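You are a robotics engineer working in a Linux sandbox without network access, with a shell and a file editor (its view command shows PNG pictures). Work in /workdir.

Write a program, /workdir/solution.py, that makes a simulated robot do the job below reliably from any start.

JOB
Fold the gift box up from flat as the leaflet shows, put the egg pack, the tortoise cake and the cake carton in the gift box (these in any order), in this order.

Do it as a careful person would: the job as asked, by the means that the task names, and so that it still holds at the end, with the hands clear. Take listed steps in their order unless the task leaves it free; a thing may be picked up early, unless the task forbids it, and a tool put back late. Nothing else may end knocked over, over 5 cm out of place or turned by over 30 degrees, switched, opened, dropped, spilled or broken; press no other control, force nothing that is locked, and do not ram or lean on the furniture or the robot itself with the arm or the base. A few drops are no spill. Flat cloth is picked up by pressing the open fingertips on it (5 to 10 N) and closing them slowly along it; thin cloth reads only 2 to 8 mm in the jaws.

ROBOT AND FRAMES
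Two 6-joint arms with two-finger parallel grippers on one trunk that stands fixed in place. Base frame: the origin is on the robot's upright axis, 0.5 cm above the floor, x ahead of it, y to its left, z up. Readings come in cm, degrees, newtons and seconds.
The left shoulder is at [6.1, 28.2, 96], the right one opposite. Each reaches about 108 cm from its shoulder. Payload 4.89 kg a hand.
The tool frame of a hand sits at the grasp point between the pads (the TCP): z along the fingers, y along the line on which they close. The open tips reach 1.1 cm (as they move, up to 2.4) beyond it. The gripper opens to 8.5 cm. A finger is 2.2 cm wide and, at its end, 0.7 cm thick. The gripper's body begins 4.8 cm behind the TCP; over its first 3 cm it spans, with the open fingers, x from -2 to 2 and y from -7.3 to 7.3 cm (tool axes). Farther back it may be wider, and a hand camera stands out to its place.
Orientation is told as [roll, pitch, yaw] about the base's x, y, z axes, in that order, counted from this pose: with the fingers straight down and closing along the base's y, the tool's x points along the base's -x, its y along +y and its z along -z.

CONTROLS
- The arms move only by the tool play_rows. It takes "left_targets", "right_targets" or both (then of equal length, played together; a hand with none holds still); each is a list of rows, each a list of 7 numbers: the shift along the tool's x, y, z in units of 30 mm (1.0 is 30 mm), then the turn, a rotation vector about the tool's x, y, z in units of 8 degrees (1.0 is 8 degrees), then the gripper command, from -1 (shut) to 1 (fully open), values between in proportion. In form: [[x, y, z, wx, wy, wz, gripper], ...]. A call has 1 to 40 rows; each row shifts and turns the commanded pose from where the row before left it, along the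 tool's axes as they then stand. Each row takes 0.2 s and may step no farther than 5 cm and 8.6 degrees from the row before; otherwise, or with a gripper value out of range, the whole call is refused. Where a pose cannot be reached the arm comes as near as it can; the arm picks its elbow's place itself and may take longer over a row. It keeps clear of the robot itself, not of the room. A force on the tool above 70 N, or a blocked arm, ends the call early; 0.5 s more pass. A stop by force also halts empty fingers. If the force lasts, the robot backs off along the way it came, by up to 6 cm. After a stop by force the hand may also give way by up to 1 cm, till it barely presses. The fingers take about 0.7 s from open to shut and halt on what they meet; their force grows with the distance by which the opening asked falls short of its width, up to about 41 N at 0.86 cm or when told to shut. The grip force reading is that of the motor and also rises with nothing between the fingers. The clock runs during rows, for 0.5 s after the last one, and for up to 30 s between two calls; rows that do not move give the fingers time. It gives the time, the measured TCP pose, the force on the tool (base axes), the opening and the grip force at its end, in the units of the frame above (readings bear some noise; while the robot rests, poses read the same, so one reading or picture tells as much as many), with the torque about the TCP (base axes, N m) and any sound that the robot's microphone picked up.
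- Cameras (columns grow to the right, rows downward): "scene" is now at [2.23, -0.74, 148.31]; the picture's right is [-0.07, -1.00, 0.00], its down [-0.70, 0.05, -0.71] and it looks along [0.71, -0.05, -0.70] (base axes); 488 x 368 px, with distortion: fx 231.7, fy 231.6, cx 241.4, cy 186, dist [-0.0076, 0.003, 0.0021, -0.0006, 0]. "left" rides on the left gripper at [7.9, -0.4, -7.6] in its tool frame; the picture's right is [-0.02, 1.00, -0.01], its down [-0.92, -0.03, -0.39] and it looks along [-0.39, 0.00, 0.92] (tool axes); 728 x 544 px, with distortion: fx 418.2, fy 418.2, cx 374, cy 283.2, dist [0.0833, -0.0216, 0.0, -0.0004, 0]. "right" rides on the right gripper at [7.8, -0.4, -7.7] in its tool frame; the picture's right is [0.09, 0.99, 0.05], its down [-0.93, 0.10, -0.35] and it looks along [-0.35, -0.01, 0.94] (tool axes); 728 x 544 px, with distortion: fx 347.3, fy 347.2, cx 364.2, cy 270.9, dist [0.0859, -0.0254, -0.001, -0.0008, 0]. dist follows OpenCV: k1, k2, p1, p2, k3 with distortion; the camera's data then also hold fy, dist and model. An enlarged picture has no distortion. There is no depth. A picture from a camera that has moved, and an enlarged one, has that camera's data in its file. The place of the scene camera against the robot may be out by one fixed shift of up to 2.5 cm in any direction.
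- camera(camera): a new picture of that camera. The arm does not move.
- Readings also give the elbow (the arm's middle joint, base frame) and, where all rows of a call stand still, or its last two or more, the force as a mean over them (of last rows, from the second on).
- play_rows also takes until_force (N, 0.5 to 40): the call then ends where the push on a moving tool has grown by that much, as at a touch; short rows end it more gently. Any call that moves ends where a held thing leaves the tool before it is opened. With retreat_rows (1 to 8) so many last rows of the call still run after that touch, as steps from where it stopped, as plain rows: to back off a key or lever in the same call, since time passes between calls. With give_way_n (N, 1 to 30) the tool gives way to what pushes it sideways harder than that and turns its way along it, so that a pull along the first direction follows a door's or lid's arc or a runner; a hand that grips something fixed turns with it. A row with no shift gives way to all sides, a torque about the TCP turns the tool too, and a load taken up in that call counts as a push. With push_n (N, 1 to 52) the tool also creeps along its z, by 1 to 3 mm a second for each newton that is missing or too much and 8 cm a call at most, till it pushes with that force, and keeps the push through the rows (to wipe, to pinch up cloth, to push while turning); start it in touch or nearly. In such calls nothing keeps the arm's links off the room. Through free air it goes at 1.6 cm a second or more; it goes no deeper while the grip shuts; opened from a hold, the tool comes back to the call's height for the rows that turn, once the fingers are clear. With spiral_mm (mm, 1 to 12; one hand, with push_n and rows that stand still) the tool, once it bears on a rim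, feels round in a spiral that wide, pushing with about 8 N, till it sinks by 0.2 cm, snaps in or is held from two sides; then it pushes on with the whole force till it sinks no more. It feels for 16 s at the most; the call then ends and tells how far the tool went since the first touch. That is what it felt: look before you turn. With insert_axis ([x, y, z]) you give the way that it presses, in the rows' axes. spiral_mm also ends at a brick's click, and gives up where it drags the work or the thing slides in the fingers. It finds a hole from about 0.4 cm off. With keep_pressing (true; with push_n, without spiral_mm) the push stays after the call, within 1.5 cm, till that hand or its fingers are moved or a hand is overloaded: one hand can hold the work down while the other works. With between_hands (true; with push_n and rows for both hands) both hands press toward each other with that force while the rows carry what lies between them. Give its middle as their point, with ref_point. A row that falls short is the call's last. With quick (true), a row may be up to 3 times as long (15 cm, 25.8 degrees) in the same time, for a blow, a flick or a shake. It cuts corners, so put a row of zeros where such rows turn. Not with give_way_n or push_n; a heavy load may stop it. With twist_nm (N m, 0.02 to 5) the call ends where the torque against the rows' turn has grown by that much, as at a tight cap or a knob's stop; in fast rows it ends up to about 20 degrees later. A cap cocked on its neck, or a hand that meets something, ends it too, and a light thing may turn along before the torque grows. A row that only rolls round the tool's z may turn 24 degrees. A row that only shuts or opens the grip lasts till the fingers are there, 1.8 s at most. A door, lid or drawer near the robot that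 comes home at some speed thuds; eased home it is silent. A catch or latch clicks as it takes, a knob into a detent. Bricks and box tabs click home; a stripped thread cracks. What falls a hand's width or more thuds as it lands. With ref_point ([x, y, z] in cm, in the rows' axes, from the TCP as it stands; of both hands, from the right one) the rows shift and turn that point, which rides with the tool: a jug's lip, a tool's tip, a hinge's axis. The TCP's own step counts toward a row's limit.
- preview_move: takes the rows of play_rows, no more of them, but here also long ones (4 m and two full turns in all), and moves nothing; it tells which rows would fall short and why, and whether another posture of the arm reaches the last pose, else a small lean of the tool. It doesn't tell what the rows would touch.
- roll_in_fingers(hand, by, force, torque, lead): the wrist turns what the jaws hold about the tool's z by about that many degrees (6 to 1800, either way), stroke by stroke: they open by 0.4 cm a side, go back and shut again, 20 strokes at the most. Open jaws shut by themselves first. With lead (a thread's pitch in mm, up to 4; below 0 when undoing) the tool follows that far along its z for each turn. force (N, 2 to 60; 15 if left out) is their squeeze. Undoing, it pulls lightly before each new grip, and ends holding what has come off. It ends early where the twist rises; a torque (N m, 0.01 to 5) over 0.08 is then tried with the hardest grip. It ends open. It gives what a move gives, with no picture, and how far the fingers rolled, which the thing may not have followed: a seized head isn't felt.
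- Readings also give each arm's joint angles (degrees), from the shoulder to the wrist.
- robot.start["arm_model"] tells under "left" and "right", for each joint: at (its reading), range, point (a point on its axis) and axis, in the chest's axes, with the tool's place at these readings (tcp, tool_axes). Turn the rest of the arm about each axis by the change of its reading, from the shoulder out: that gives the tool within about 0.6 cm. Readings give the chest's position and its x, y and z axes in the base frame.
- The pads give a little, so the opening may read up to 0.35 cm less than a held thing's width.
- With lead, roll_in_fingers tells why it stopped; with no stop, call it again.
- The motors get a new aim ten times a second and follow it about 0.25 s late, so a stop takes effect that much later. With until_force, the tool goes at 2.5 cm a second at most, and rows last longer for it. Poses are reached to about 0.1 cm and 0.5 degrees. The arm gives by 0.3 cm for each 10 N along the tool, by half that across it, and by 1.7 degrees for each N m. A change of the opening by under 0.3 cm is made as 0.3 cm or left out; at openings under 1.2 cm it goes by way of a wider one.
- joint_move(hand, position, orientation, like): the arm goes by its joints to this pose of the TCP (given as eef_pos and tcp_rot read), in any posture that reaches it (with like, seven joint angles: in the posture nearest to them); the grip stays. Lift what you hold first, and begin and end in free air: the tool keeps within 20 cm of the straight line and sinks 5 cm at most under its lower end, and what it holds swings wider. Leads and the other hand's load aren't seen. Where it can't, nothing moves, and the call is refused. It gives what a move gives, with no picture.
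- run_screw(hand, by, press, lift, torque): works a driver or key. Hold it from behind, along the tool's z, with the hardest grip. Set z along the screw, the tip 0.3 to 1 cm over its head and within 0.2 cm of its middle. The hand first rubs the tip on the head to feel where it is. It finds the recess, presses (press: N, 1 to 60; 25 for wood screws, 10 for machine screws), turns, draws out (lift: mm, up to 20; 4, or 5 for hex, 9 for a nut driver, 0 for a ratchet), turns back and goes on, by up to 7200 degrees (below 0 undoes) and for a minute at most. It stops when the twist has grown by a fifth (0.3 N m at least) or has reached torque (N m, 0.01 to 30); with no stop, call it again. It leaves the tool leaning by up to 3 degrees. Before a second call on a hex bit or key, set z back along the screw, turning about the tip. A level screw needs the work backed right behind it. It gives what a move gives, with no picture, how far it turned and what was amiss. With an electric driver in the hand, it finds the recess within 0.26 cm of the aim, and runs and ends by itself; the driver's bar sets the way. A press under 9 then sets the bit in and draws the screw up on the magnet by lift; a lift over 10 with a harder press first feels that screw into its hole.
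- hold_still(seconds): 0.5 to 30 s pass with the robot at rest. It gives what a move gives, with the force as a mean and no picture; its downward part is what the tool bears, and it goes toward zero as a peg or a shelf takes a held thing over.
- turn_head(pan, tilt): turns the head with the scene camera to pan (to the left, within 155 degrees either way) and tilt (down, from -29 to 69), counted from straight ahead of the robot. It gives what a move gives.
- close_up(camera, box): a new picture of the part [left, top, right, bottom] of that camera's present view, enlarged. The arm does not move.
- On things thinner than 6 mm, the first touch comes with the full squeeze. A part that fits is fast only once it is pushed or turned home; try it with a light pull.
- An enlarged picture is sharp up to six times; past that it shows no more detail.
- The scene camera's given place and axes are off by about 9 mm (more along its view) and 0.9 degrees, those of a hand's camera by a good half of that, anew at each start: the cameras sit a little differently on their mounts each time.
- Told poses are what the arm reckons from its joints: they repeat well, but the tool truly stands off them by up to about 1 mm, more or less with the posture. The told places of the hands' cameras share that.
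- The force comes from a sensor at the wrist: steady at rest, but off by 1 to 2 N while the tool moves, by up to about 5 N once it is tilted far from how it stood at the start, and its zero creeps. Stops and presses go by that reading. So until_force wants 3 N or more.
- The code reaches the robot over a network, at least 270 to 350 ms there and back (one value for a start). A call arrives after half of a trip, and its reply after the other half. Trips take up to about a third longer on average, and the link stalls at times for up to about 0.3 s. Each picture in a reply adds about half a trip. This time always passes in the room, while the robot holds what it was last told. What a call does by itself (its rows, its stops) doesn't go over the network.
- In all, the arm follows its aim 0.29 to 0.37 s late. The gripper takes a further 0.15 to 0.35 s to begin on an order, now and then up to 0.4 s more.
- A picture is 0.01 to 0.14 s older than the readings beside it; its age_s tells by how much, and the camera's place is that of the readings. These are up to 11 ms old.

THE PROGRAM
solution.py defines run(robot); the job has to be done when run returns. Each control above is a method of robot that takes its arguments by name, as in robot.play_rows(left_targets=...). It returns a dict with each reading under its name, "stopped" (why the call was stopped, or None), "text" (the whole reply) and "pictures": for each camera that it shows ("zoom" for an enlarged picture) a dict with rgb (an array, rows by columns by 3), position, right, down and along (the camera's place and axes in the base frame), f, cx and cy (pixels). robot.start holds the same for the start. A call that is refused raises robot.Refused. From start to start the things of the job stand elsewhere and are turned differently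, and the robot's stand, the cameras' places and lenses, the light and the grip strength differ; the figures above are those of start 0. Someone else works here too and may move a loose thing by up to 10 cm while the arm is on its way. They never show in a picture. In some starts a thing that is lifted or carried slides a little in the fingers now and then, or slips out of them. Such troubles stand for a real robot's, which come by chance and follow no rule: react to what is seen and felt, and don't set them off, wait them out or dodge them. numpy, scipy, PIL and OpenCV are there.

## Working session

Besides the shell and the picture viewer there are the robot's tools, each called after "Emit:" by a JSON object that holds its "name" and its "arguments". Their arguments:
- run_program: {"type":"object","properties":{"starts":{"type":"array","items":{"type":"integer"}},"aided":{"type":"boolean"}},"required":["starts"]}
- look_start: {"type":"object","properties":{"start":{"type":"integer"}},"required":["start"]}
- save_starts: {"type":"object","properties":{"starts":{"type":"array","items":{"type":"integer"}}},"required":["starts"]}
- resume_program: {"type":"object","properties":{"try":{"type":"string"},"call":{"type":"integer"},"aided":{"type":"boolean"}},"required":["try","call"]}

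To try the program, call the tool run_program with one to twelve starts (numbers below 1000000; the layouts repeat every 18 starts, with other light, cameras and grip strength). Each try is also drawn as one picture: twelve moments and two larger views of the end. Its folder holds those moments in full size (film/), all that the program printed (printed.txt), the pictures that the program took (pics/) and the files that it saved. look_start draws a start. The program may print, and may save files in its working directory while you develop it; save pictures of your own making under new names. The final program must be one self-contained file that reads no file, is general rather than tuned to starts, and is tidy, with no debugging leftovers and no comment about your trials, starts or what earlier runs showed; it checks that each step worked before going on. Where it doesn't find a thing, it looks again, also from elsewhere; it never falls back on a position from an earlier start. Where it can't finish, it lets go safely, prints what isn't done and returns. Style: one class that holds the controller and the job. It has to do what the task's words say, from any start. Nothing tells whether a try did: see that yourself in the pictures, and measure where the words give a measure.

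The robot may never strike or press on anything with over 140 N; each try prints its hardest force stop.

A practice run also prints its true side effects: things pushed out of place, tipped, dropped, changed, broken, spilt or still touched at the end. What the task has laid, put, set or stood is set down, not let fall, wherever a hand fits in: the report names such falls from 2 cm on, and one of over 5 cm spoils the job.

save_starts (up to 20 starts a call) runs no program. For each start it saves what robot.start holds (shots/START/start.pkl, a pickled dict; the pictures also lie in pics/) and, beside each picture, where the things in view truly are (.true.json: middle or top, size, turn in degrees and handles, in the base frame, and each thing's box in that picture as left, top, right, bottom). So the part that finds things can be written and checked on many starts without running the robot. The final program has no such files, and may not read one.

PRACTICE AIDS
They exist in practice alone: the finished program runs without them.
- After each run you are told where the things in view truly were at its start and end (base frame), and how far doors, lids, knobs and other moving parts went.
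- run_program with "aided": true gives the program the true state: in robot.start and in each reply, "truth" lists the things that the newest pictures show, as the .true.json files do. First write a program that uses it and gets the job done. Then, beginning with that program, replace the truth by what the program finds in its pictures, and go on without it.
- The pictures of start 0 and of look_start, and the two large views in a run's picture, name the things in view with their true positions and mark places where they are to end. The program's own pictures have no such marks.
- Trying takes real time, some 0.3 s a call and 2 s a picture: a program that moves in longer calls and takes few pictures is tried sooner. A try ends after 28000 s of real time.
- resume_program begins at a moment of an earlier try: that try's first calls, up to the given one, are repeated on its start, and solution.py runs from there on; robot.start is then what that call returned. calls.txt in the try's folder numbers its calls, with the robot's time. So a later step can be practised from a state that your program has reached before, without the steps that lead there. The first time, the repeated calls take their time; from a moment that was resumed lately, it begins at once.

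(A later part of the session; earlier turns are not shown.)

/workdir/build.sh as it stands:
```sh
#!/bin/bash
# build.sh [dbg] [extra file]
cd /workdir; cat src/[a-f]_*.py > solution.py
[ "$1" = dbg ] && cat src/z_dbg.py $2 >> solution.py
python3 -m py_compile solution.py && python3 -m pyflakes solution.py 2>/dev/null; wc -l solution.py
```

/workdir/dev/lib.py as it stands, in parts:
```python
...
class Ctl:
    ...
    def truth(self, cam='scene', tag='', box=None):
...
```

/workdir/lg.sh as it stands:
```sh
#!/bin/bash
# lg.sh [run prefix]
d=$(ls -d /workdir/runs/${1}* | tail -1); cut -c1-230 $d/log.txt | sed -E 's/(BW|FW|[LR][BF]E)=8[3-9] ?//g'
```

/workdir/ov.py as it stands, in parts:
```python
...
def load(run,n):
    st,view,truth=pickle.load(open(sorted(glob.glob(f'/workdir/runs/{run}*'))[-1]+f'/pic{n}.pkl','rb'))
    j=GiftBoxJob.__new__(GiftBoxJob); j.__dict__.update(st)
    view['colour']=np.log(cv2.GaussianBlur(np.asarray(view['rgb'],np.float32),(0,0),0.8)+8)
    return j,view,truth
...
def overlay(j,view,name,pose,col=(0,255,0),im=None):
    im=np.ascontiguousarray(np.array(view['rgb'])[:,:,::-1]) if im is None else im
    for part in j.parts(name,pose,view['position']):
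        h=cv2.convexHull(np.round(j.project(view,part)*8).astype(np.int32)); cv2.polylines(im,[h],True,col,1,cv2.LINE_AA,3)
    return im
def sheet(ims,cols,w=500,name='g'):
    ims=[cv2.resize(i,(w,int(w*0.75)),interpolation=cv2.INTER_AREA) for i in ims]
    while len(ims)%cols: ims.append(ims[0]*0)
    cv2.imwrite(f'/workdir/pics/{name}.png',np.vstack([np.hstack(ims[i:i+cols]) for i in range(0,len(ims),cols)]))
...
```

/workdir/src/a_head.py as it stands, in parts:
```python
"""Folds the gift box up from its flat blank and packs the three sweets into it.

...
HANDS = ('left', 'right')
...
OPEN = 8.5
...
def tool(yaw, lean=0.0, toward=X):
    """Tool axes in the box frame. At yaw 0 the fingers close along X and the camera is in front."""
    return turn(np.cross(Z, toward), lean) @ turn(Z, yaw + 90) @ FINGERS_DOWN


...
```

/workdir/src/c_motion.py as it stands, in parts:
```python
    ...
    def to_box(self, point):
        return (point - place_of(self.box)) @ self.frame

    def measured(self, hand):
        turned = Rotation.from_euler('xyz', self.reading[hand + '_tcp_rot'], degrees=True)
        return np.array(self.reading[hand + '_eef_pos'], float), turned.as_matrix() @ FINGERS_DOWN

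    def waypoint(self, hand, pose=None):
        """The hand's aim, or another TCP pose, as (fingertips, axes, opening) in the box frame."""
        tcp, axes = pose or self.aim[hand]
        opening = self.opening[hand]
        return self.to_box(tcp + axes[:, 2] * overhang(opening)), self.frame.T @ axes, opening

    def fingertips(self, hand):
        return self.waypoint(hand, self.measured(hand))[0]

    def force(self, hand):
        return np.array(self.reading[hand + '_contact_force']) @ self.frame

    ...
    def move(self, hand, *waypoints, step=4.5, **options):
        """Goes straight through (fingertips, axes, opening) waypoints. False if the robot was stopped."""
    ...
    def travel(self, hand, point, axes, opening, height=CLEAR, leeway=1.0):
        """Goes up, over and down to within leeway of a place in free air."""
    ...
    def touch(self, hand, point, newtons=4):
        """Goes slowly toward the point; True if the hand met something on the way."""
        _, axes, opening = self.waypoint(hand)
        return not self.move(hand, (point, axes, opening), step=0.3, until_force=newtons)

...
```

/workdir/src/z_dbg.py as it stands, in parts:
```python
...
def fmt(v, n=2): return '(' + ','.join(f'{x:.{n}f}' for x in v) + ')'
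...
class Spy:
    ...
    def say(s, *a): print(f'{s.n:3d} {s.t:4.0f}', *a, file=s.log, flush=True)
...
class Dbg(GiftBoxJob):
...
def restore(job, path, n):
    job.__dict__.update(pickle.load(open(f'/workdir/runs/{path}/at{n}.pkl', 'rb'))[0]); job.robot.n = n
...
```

```bash
cd /workdir && ./lg.sh 032_start15 | grep -v "wait@\|pin@" | sed 's/gift box //; s/-> None//; s/  */ /g' | cut -c1-140
```

```text
 1 0 search 1.49
 1 0 fit scene err=(2.22,1.95,0.58) yaw-0.3 q=0.93 
 5 7 search 1.67
 5 7 fit right err=(-0.32,0.29,-0.62) yaw+0.1 q=1.00 
 15 28 fit left err=(-0.06,-0.03,-0.04) yaw+0.2 q=0.83 0=-0.17 1=0.32 2=0.37 3=-0.38 4=0.34 5=0.02 0=-0.32 1=0.05 2=-0.59 3=0.16 4=0.17 5=-0
 15 28 calibrate@1 | 
 22 43 fit right err=(-0.06,-0.03,-0.04) yaw+0.3 q=0.87 
 28 56 lift_edge@22 right -> 6.5 | BW=48
 34 75 fit right err=(0.02,0.00,-0.04) yaw+0.1 q=0.75 back=90.24
 34 75 fold_wall@15 right back | BW=90 LBE=-22 RBE=-22
 38 90 !! STOP stopped in row 10 (right hand): the force on the tool passed its limit at 70 N (the readings are from after the stop); the co
 40 93 fit right err=(-0.04,1.53,-0.04) yaw+0.2 q=0.25 back=88.98
 40 93 search 1.47
 40 93 fit right err=(-0.04,0.02,-0.04) yaw+0.0 q=0.83 back=90.03
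 42 95 fit right err=(-0.03,0.03,-0.04) yaw+0.1 q=0.86 back=90.07
 46 108 !! STOP stopped in row 8 (right hand): the force on the tool passed its limit at 70 N (the readings are from after the stop); the co
 48 110 fit right err=(-0.01,-0.07,-0.04) yaw+0.1 q=0.72 back=81.48
 55 130 fit right err=(-0.11,1.05,-0.04) yaw-0.1 q=0.33 back=79.35
 55 130 search 1.35
 55 130 fit right err=(-0.09,-0.04,-0.04) yaw-0.4 q=0.83 back=74.92
 57 132 fit right err=(-0.05,-0.09,-0.04) yaw-0.3 q=0.87 back=74.44
 57 132 slide_box@34 | BW=75 LBE=-14 RBE=-14
 64 146 fit right err=(-0.08,-0.06,-0.04) yaw-0.3 q=0.77 back=77.36
 70 159 lift_edge@64 right -> 11.3 | BW=78 FW=46 LBE=-17 RBE=-17
 76 178 fit right err=(-0.09,-0.04,-0.04) yaw-0.4 q=0.63 front=88.64 back=77.74
 76 178 fold_wall@57 right front | BW=78 LBE=-17 LFE=-16 RBE=-17 RFE=-16
 83 198 fit right err=(-0.07,-0.03,-0.04) yaw-0.0 q=0.75 front=88.11 back=78.73
 83 198 slide_box@76 | BW=79 LBE=-19 LFE=-16 RBE=-17 RFE=-16
 90 211 fit right err=(-0.05,0.03,-0.04) yaw-0.1 q=0.66 front=87.96 back=79.34
100 247 fit right err=(-0.11,0.05,-0.04) yaw-0.2 q=0.80 front=83.96 back=86.48
100 247 fold_ears@90 right | LBE=-19 LFE=-16 
108 264 fit left err=(0.04,0.08,-0.04) yaw+0.1 q=0.67 front=84.09 back=86.46
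118 300 fit left err=(-0.05,0.07,-0.04) yaw+0.2 q=0.85 front=85.46 back=85.76
118 300 fold_ears@108 left | 
125 314 lift_edge@118 left -> 1.1 | LWT=3 
132 327 lift_edge@125 left -> 1.4 | LIW=11 LOW=25 LWT=15 
137 337 fit left err=(-0.10,0.07,-0.04) yaw+0.2 q=0.86 front=84.11 back=86.21 outer=49.82 inner=7.28
137 337 raise_end@118 left | LIW=4 LOW=48 LWT=6 
145 354 fit right err=(-0.02,0.06,-0.04) yaw-0.0 q=0.92 front=84.11 back=85.57
152 368 lift_edge@145 right -> 0.4 | LIW=4 LOW=41 LWT=6 RIW=-1 RWT=4
158 379 lift_edge@152 right -> 1.9 | LIW=4 LOW=40 LWT=7 RIW=9 ROW=25 RWT=16
163 389 fit right err=(-0.06,0.03,-0.04) yaw-0.2 q=0.92 front=83.61 back=85.74 outer=46.58 inner=12.98
163 389 raise_end@145 right | LIW=4 LOW=40 LWT=7 RIW=2 ROW=48 RWT=7
165 398 mv (8.8,0.0,5.7) w 5.56 0.1 F (2,-0,2) LIW=4 LOW=40 LWT=7 RBE=95 RFE=94 RIW=13 ROW=91 RWT=74
166 402 mv (8.9,-0.0,1.9) w 1.88 0.6 F (-1,1,1) LIW=4 LOW=40 LWT=7 RBE=90 RFE=91 RIW=57 ROW=90 RWT=103
167 404 mv (9.4,-0.0,2.2) w 0.65 29.7 F (-3,-1,2) LIW=4 LOW=40 LWT=7 RBE=90 RFE=90 RIW=106 ROW=90 RWT=74
168 406 grip (0.65, 29.7) ask 3.00 3.04 0.1 tips (9.47,-0.01,2.09)
170 412 !! heard click, click
171 414 mv (9.5,0.0,5.4) w 0.0 20.0 F (0,-4,15) LIW=4 LOW=40 LWT=7 RBE=90 RFE=90 RIW=90 ROW=90 RWT=89
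171 414 roll_end@163 right | LIW=4 LOW=40 LWT=7 RBE=90 RFE=90 RIW=90 ROW=90 RWT=89
179 430 fit left err=(-0.09,0.10,-0.04) yaw-0.1 q=0.83 front=86.76 back=87.86 outer=43.01 inner=6.26
181 439 mv (-8.8,0.1,5.5) w 5.56 0.0 F (-1,1,2) LBE=90 LFE=90 LIW=14 LOW=90 LWT=74 RBE=90 RFE=90 RIW=90 ROW=89 RWT=89
182 443 mv (-8.9,0.1,1.8) w 1.96 1.5 F (3,1,1) LBE=90 LFE=90 LIW=60 LOW=90 LWT=102 RBE=90 RFE=90 RIW=90 ROW=89 RWT=89
183 444 !! STOP stopped in row 3 (right hand): the force on the tool passed its limit at 85 N (the readings are from after the stop); the co
183 444 mv (-8.9,0.3,2.0) w 0.65 29.8 F (0,2,4) LBE=90 LFE=90 LIW=107 LOW=90 LWT=73 RBE=90 RFE=90 RIW=90 ROW=89 RWT=89
184 447 grip (0.65, 29.8) ask 3.00 3.04 0.0 tips (-8.85,0.16,1.82)
189 459 !! heard click, click
189 459 mv (-9.4,-0.0,1.9) w 0.65 30.2 F (2,1,1) LBE=90 LFE=90 LIW=92 LOW=90 LWT=89 RBE=90 RFE=90 RIW=90 ROW=90 RWT=89
190 462 grip (0.65, 30.2) ask 3.00 3.04 0.0 tips (-9.41,-0.06,1.76)
192 467 roll_end@179 left | LBE=90 LFE=90 LIW=92 LOW=90 LWT=89 RBE=90 RFE=90 RIW=90 ROW=90 RWT=89
194 473 !! off right travel aim (19.0,0.0,17.0) by (0.2,0.1,1.7) F (1,0,0)
197 477 search cake carton 0.75
197 477 fit cake carton left err=(0.08,12.29,0.01) yaw-75.5 q=0.42 scale=1.00
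197 477 search egg pack 1.45
197 477 fit egg pack left err=(-0.01,-0.10,0.01) yaw-0.5 q=1.00 scale=1.06
197 477 search tortoise cake 1.78
197 477 fit tortoise cake left err=(0.07,0.10,0.01) yaw+31.0 q=1.00 scale=0.94
200 486 search cake carton 0.69
200 486 fit cake carton left err=(11.42,40.51,0.01) yaw+46.7 q=0.60 scale=0.92
200 486 search egg pack 1.55
200 486 fit egg pack left err=(-0.01,-0.02,0.01) yaw-0.5 q=0.78 scale=1.04
200 486 search tortoise cake 0.76
200 486 fit tortoise cake left err=(-6.45,7.58,0.01) yaw+31.5 q=0.43 scale=0.93
202 493 search cake carton 0.78
202 493 fit cake carton left err=(1.69,12.75,0.01) yaw-75.1 q=0.47 scale=0.97
202 493 search egg pack 1.33
202 493 fit egg pack left err=(0.01,-0.11,0.01) yaw-0.5 q=0.92 scale=1.07
202 493 search tortoise cake 1.68
202 493 fit tortoise cake left err=(0.13,0.06,0.01) yaw+30.0 q=0.77 scale=0.99
204 500 search cake carton 1.10
204 500 fit cake carton left err=(-0.29,-0.07,0.01) yaw+0.1 q=0.78 scale=0.94
204 500 search egg pack 1.29
204 500 fit egg pack left err=(-0.12,-1.58,0.01) yaw+0.7 q=0.35 scale=1.12
204 500 search tortoise cake 1.61
204 500 fit tortoise cake left err=(0.10,0.07,0.01) yaw+30.8 q=0.96 scale=0.95
211 526 fit right err=(0.13,-0.01,-0.04) yaw+0.9 q=0.62 
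211 526 slide_box@204 | egg(-30.1,-0.1,0.4)y25t0 tor(-27.3,-9.1,0.4)y79t0 cak(-23.4,-18.0,0.4)y4t0
213 529 search cake carton 1.18
213 529 fit cake carton left err=(-0.17,-0.04,0.01) yaw+0.3 q=0.82 scale=0.92
217 538 grip (5.92, 0.1) ask 5.01 5.04 0.1 tips (-23.55,-18.03,1.73)
218 539 grip (5.04, 0.1) ask 4.11 4.49 8.2 tips (-23.56,-18.03,1.67)
218 539 pick@211 left cake carton -> True | egg(-30.1,-0.1,0.4)y25t0 tor(-27.3,-9.1,0.4)y79t0 cak(-23.4,-17.9,0.4)y4t0
219 543 mv (-16.0,0.1,8.7) w 4.49 8.5 F (-0,0,-0) 
221 545 fit right err=(0.07,0.02,-0.04) yaw+0.6 q=0.72 
222 548 mv (4.0,0.1,8.6) w 4.49 8.8 F (-0,1,-0) 
223 553 mv (3.9,0.1,1.4) w 4.49 9.2 F (0,1,1) 
224 554 grip (4.49, 9.2) ask 5.51 5.52 0.0 tips (3.94,0.07,1.40)
225 556 place@218 left cake carton -> True | egg(-30.0,-0.3,0.4)y25t0 tor(-27.2,-9.3,0.4)y79t0 cak(4.0,0.1,0.2)y90t0
230 569 push_to_end@225 left cake carton | egg(-30.0,-0.3,0.4)y25t0 tor(-27.2,-9.3,0.4)y79t0 cak(6.6,0.2,0.2)y90t0
232 572 search cake carton 1.69
232 572 fit cake carton left err=(-0.14,-0.29,0.21) yaw-0.6 q=0.96 scale=0.91
234 576 search egg pack 1.52
234 576 fit egg pack left err=(-0.12,-0.08,0.01) yaw-0.2 q=0.92 scale=1.05
238 585 grip (6.65, 0.0) ask 5.75 5.71 0.1 tips (-30.13,-0.39,1.64)
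239 587 grip (5.71, 0.1) ask 4.85 5.16 9.2 tips (-30.14,-0.39,1.60)
239 587 pick@232 left egg pack -> True | egg(-30.1,-0.3,0.4)y25t0 tor(-27.2,-9.3,0.4)y79t0 cak(6.6,0.2,0.2)y90t0
240 590 mv (-16.0,-0.0,8.6) w 5.16 8.9 F (-1,1,-1) 
242 591 fit right err=(0.16,-0.00,-0.04) yaw-0.2 q=0.65 
243 594 mv (-3.5,-0.1,8.5) w 5.16 8.7 F (-0,1,-2) 
244 598 mv (-3.6,0.0,1.3) w 5.16 9.2 F (-0,1,0) 
245 600 grip (5.16, 9.2) ask 6.25 6.24 0.1 tips (-3.58,-0.00,1.36)
246 602 place@239 left egg pack -> True | egg(-3.5,0.1,0.1)y90t0 tor(-27.5,-9.2,0.4)y79t0 cak(6.3,0.2,0.1)y90t0
251 614 push_to_end@246 left egg pack | egg(-6.1,-0.1,0.1)y89t0 tor(-27.5,-9.2,0.4)y79t0 cak(6.3,0.2,0.1)y90t0
253 618 search egg pack 1.37
253 618 fit egg pack left err=(-0.09,-0.08,0.31) yaw-0.6 q=0.80 scale=1.06
255 622 search tortoise cake 1.56
255 622 fit tortoise cake left err=(0.16,-0.01,0.01) yaw+30.5 q=1.00 scale=0.97
260 632 grip (6.28, 0.1) ask 5.33 5.28 0.0 tips (-27.26,-9.17,0.56)
261 634 grip (5.28, 0.0) ask 4.33 4.39 2.1 tips (-27.26,-9.18,0.67)
261 634 pick@253 left tortoise cake -> True | egg(-6.1,-0.1,0.1)y89t0 tor(-27.5,-9.2,0.4)y79t0 cak(6.3,0.2,0.1)y90t0
262 638 mv (-16.1,0.0,7.6) w 4.39 1.9 F (-0,1,-1) 
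264 639 fit right err=(0.14,-0.00,0.06) yaw-0.2 q=0.62 
265 642 mv (0.1,-0.1,7.7) w 4.39 1.8 F (-1,1,0) 
266 646 mv (0.1,0.0,0.4) w 4.39 1.4 F (-1,1,0) 
267 649 grip (4.39, 1.4) ask 5.83 5.83 0.0 tips (0.16,0.01,0.45)
268 650 place@261 left tortoise cake -> True | egg(-6.1,-0.1,0.1)y89t0 tor(-0.0,0.0,0.1)y79t0 cak(6.3,0.2,0.1)y90t0
270 652 search tortoise cake 1.23
270 652 fit tortoise cake left err=(0.06,-0.03,0.31) yaw+26.7 q=0.87 scale=0.93
270 652 pack_sweets@192 | LBE=90 LFE=90 LIW=92 LOW=90 LWT=89 RBE=90 RFE=90 RIW=90 ROW=90 RWT=89
```

```bash
cd /workdir && python3 - <<'E'
from ov import *
ims=[]
for n in (34,40,42,48,55,57,83,179,211):
    j,v,t=load('032_start15',n); print(n,t['gift box']['centre'],t['gift box']['yaw'],round(j.box['yaw'],1))
    if n in (40,48,55): ims.append(overlay(j,v,'gift box',j.box))
sheet(ims,3)
E
sed -n '34,56p;180,184p' runs/032_start15/calls.txt | tr '\n' ';'; ls runs/032_start15/film
```

```text
34 [42.2, -35.9, 73.9] -101.0 -100.7
40 [42.8, -36.0, 73.9] -101.0 -100.9
42 [42.8, -36.0, 73.9] -101.0 -101.0
48 [43.0, -36.0, 73.9] -101.0 -100.9
55 [52.6, -37.9, 73.9] -100.0 -100.9
57 [52.6, -37.9, 73.9] -100.0 -100.4
83 [51.2, -37.6, 73.9] -100.0 -100.4
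179 [51.2, -38.8, 73.9] -100.0 -100.2
211 [53.0, -31.1, 73.9] -101.0 -100.1
34 75.5 s camera;35 78.9 s play_rows;36 81.2 s play_rows;37 86.9 s play_rows;38 89.7 s play_rows;39 93.1 s play_rows;40 93.4 s camera;41 95.2 s play_rows;42 95.6 s camera;43 97.3 s play_rows;44 99.6 s play_rows;45 105.4 s play_rows;46 107.6 s play_rows;47 110.2 s play_rows;48 110.5 s camera;49 112.2 s play_rows;50 114.5 s play_rows;51 120.3 s play_rows;52 126.6 s play_rows;53 129.1 s play_rows;54 130.2 s play_rows;55 130.5 s camera;56 132.4 s play_rows;180 434.9 s play_rows;181 439.1 s play_rows;182 442.6 s play_rows;183 444.0 s play_rows;184 447.1 s play_rows;00_0s.png
01_21s.png
02_63s.png
03_87s.png
04_112s.png
05_146s.png
06_209s.png
07_269s.png
08_335s.png
09_416s.png
10_583s.png
11_656s.png
```

View /workdir/runs/032_start15/film.png

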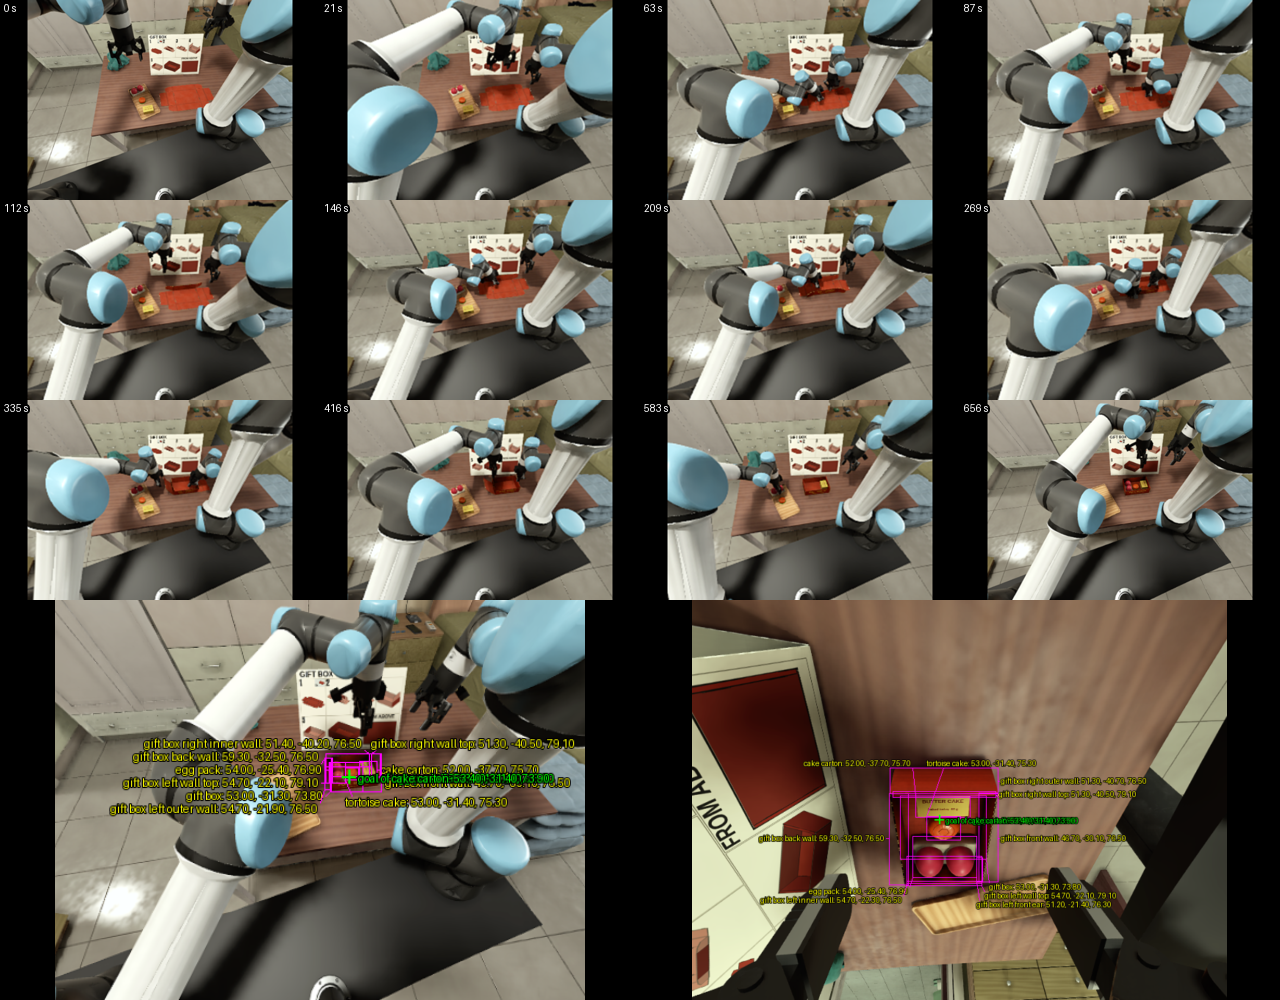

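```bash
cd /workdir && cat > dev/r2.py <<'E'
def run(robot):
    j = Dbg(Spy(robot)); restore(j, '032_start15', 34); h = 'right'; j.robot.n = 37
    j.aim = {k: j.measured(k) for k in HANDS}; j.opening = {'left': OPEN, 'right': 0}
    axes = tool(90)
    def st(tag): j.robot.say(tag, fmt(j.fingertips(h)), 'aim', fmt(j.waypoint(h)[0]), 'F', fmt(j.force(h), 1), 'M', j.reading['right_moment'], 'box', fmt(j.to_box(np.array(j.robot.truth.get('gift box', {'centre': [0, 0, 0]})['centre'])), 1))
    st('start')
    here = j.waypoint(h)
    j.move(h, here, here, here, push_n=10); st('pushed')
    for i in range(8):
        p = j.waypoint(h)[0]
        ok = j.move(h, (p + Y * 0.55, axes, 0), step=0.6); st('plain')
        if not ok: print(j.reading['text']); break
    for k in range(2):
        j.aim[h] = j.measured(h)
        p = j.waypoint(h)[0]; j.move(h, (p + Z * 2, axes, 0)); t = j.robot.truth['gift box']['centre']; j.box['x'], j.box['y'] = t[:2]
        j.travel(h, Z * 1, axes, 0, height=0); j.touch(h, -Z * 0.5); st('touch')
        for i in range(3):
            here = j.waypoint(h)
            ok = j.move(h, *[here] * (3 * (i == 0)), (here[0] + Y * 1.7 * (1, -1)[k], axes, 0), step=0.6, push_n=10); st('push')
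            if not ok: print(j.reading['stopped']); break
E
./build.sh dbg dev/r2.py
```

```text
988 solution.py
```

Emit:
{"name": "resume_program", "arguments": {"try": "032_start15", "call": 37, "aided": true}}

```text
start 15: the program ran to its end; ended at 120 s after 23 calls; force stops 0; side effects: month box is still touched; picture: runs/033_start15/film.png
truly, at the start (base frame, cm): gift box middle [42.2, -35.9, 73.9], turned -101.0 degrees; egg pack middle [58.1, -1.6, 77.1], turned -75.0 degrees; gift box inside top [42.6, -36.0, 74.0], turned -101.0 degrees; tortoise cake middle [48.8, -2.8, 75.5], turned 159.0 degrees; cake carton middle [39.3, -5.0, 76.0], turned 84.0 degrees; gift box leaflet middle [76.1, -39.1, 87.0], turned -106.0 degrees; gift box right back ear middle [48.5, -49.5, 73.9], turned to 0.0 degrees (shut 90.0, open 0.0); sweets tray middle [49.0, -3.8, 74.4], turned -81.0 degrees; gift box back wall middle [51.0, -37.6, 73.9], turned to 0.0 degrees (shut 90.0, open 0.0); gift box right wall top middle [39.4, -50.7, 73.9], turned to 0.0 degrees (shut 90.0, open 0.0); gift box right outer wall middle [39.9, -47.9, 73.9], turned to 0.0 degrees (shut 90.0, open 0.0); gift box right inner wall middle [38.8, -53.4, 73.9], turned to 0.0 degrees (shut 90.0, open 0.0); gift box left inner wall middle [45.5, -18.4, 73.9], turned to 0.0 degrees (shut 90.0, open 0.0); gift box left wall top middle [45.0, -21.1, 73.9], turned to 0.0 degrees (shut 90.0, open 0.0); gift box left outer wall middle [44.5, -23.9, 73.9], turned to 0.0 degrees (shut 90.0, open 0.0); gift box left front ear middle [35.8, -22.3, 73.9], turned to 0.0 degrees (shut 90.0, open 0.0)
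truly, at the end (base frame, cm): gift box middle [43.0, -36.1, 73.9], turned -101.0 degrees; egg pack middle [58.1, -1.6, 77.1], turned -75.0 degrees; gift box inside top [43.4, -36.2, 74.0], turned -101.0 degrees; tortoise cake middle [48.8, -2.8, 75.5], turned 159.0 degrees; cake carton middle [39.3, -5.0, 76.0], turned 84.0 degrees; gift box back wall middle [49.3, -37.3, 76.5], turned to 89.5 degrees (shut 90.0, open 0.0); gift box front wall middle [34.2, -34.4, 73.9], turned to 0.0 degrees (shut 90.0, open 0.0); gift box right outer wall middle [40.8, -48.1, 73.9], turned to 0.0 degrees (shut 90.0, open 0.0); gift box left outer wall middle [45.3, -24.1, 73.9], turned to 0.0 degrees (shut 90.0, open 0.0); gift box right back ear middle [48.1, -49.2, 76.3], turned to -22.3 degrees (shut 90.0, open 0.0); gift box left back ear middle [52.6, -25.8, 76.3], turned to -22.3 degrees (shut 90.0, open 0.0); gift box right front ear middle [32.1, -46.4, 73.9], turned to 0.0 degrees (shut 90.0, open 0.0); gift box left front ear middle [36.7, -22.5, 73.9], turned to 0.0 degrees (shut 90.0, open 0.0); gift box left wall top middle [45.8, -21.3, 73.9], turned to -0.0 degrees (shut 90.0, open 0.0); gift box right inner wall middle [39.7, -53.6, 73.9], turned to -0.0 degrees (shut 90.0, open 0.0); gift box left inner wall middle [46.4, -18.6, 73.9], turned to -0.0 degrees (shut 90.0, open 0.0)
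truly, parts that move: gift box right back ear turns from 90 (shut) to 0 (open) degrees: 0 at the start, -46.4 to 0 on the way, -22.3 at the end; gift box back wall turns from 90 (shut) to 0 (open) degrees: 0 at the start, 0 to 154 on the way, 89.5 at the end; gift box right wall top turns from 90 (shut) to 0 (open) degrees: 0 at the start, 0 to 0 on the way, -0 at the end; gift box right outer wall turns from 90 (shut) to 0 (open) degrees: 0 at the start, 0 to 0 on the way, 0 at the end; gift box right inner wall turns from 90 (shut) to 0 (open) degrees: 0 at the start, 0 to 0 on the way, -0 at the end; gift box left inner wall turns from 90 (shut) to 0 (open) degrees: 0 at the start, 0 to 0 on the way, -0 at the end; gift box left wall top turns from 90 (shut) to 0 (open) degrees: 0 at the start, 0 to 0 on the way, -0 at the end; gift box left outer wall turns from 90 (shut) to 0 (open) degrees: 0 at the start, 0 to 0 on the way, 0 at the end
```

```bash
cd /workdir; ./lg.sh | head -70
```

```text
 37    0 start (0.00,-0.03,0.20) aim (0.00,-0.03,0.20) F (-0.9,0.0,2.6) M [-0.06, -0.02, 0.01] box (-27.3,-48.2,-73.8)
 38   88 pushed (0.01,-0.03,0.18) aim (0.00,-0.03,-0.30) F (-0.0,-1.9,9.6) M [-0.05, -0.01, 0.02] box (-0.0,-0.0,0.1)
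 39   90 plain (-0.02,0.51,0.16) aim (0.00,0.52,-0.30) F (0.5,-3.3,10.4) M [0.04, 0.07, 0.0] box (-0.1,0.2,0.1)
 40   91 plain (0.02,1.01,0.17) aim (0.00,1.07,-0.30) F (0.6,-3.8,11.3) M [0.06, -0.04, -0.01] box (-0.0,0.5,0.1)
 41   92 plain (-0.00,1.53,0.20) aim (0.00,1.62,-0.30) F (-0.2,-4.5,10.0) M [0.04, 0.02, 0.01] box (0.0,0.9,0.1)
 42   93 plain (-0.01,2.13,0.18) aim (0.00,2.17,-0.30) F (-0.3,-2.7,11.7) M [0.06, 0.04, 0.0] box (-0.0,1.1,0.1)
 43   94 plain (-0.02,2.64,0.17) aim (0.00,2.72,-0.30) F (0.3,-4.8,12.3) M [0.09, 0.08, -0.02] box (-0.1,1.3,0.1)
 44   95 plain (-0.02,3.21,0.17) aim (0.00,3.27,-0.30) F (0.2,-4.6,11.4) M [0.04, 0.16, 0.0] box (-0.1,1.8,0.1)
 45   96 plain (0.00,3.77,0.18) aim (0.00,3.82,-0.30) F (0.8,-4.8,13.3) M [0.04, 0.06, 0.02] box (-0.0,2.2,0.1)
 46   97 plain (-0.00,4.30,0.17) aim (0.00,4.37,-0.30) F (-0.1,-5.9,12.7) M [-0.03, 0.0, 0.0] box (-0.0,2.6,0.1)
 50  104 touch (-0.08,-0.06,0.20) aim (-0.08,-0.06,0.20) F (-0.1,0.2,1.7) M [0.02, -0.03, 0.0] box (0.0,0.0,0.1)
 51  106 push (-0.01,1.64,0.17) aim (-0.08,1.64,-0.30) F (0.4,-3.3,9.9) M [0.02, -0.01, 0.0] box (-0.0,0.6,0.1)
 52  108 push (-0.06,3.34,0.21) aim (-0.08,3.34,-0.80) F (1.4,-2.9,10.2) M [0.06, 0.02, 0.0] box (-0.0,1.6,0.1)
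 53  109 push (-0.02,5.09,0.20) aim (-0.08,5.04,-1.30) F (0.4,-2.7,8.4) M [0.0, 0.01, 0.01] box (-0.0,2.2,0.1)
 57  114 touch (-0.02,-0.02,0.19) aim (-0.02,-0.02,0.19) F (0.3,0.5,0.8) M [0.08, 0.0, 0.0] box (0.0,0.0,0.1)
 58  117 push (0.02,-1.55,0.20) aim (-0.02,-1.72,-0.31) F (0.4,0.7,11.0) M [-0.01, -0.14, 0.0] box (0.0,-1.2,0.1)
 59  118 push (0.02,-3.21,0.18) aim (-0.02,-3.42,-0.81) F (-0.3,3.2,10.0) M [-0.04, -0.08, 0.0] box (0.1,-2.5,0.1)
 60  120 push (0.05,-4.96,0.18) aim (-0.02,-5.12,-1.31) F (0.1,2.9,7.4) M [-0.01, -0.07, 0.01] box (0.1,-4.1,0.1)
```

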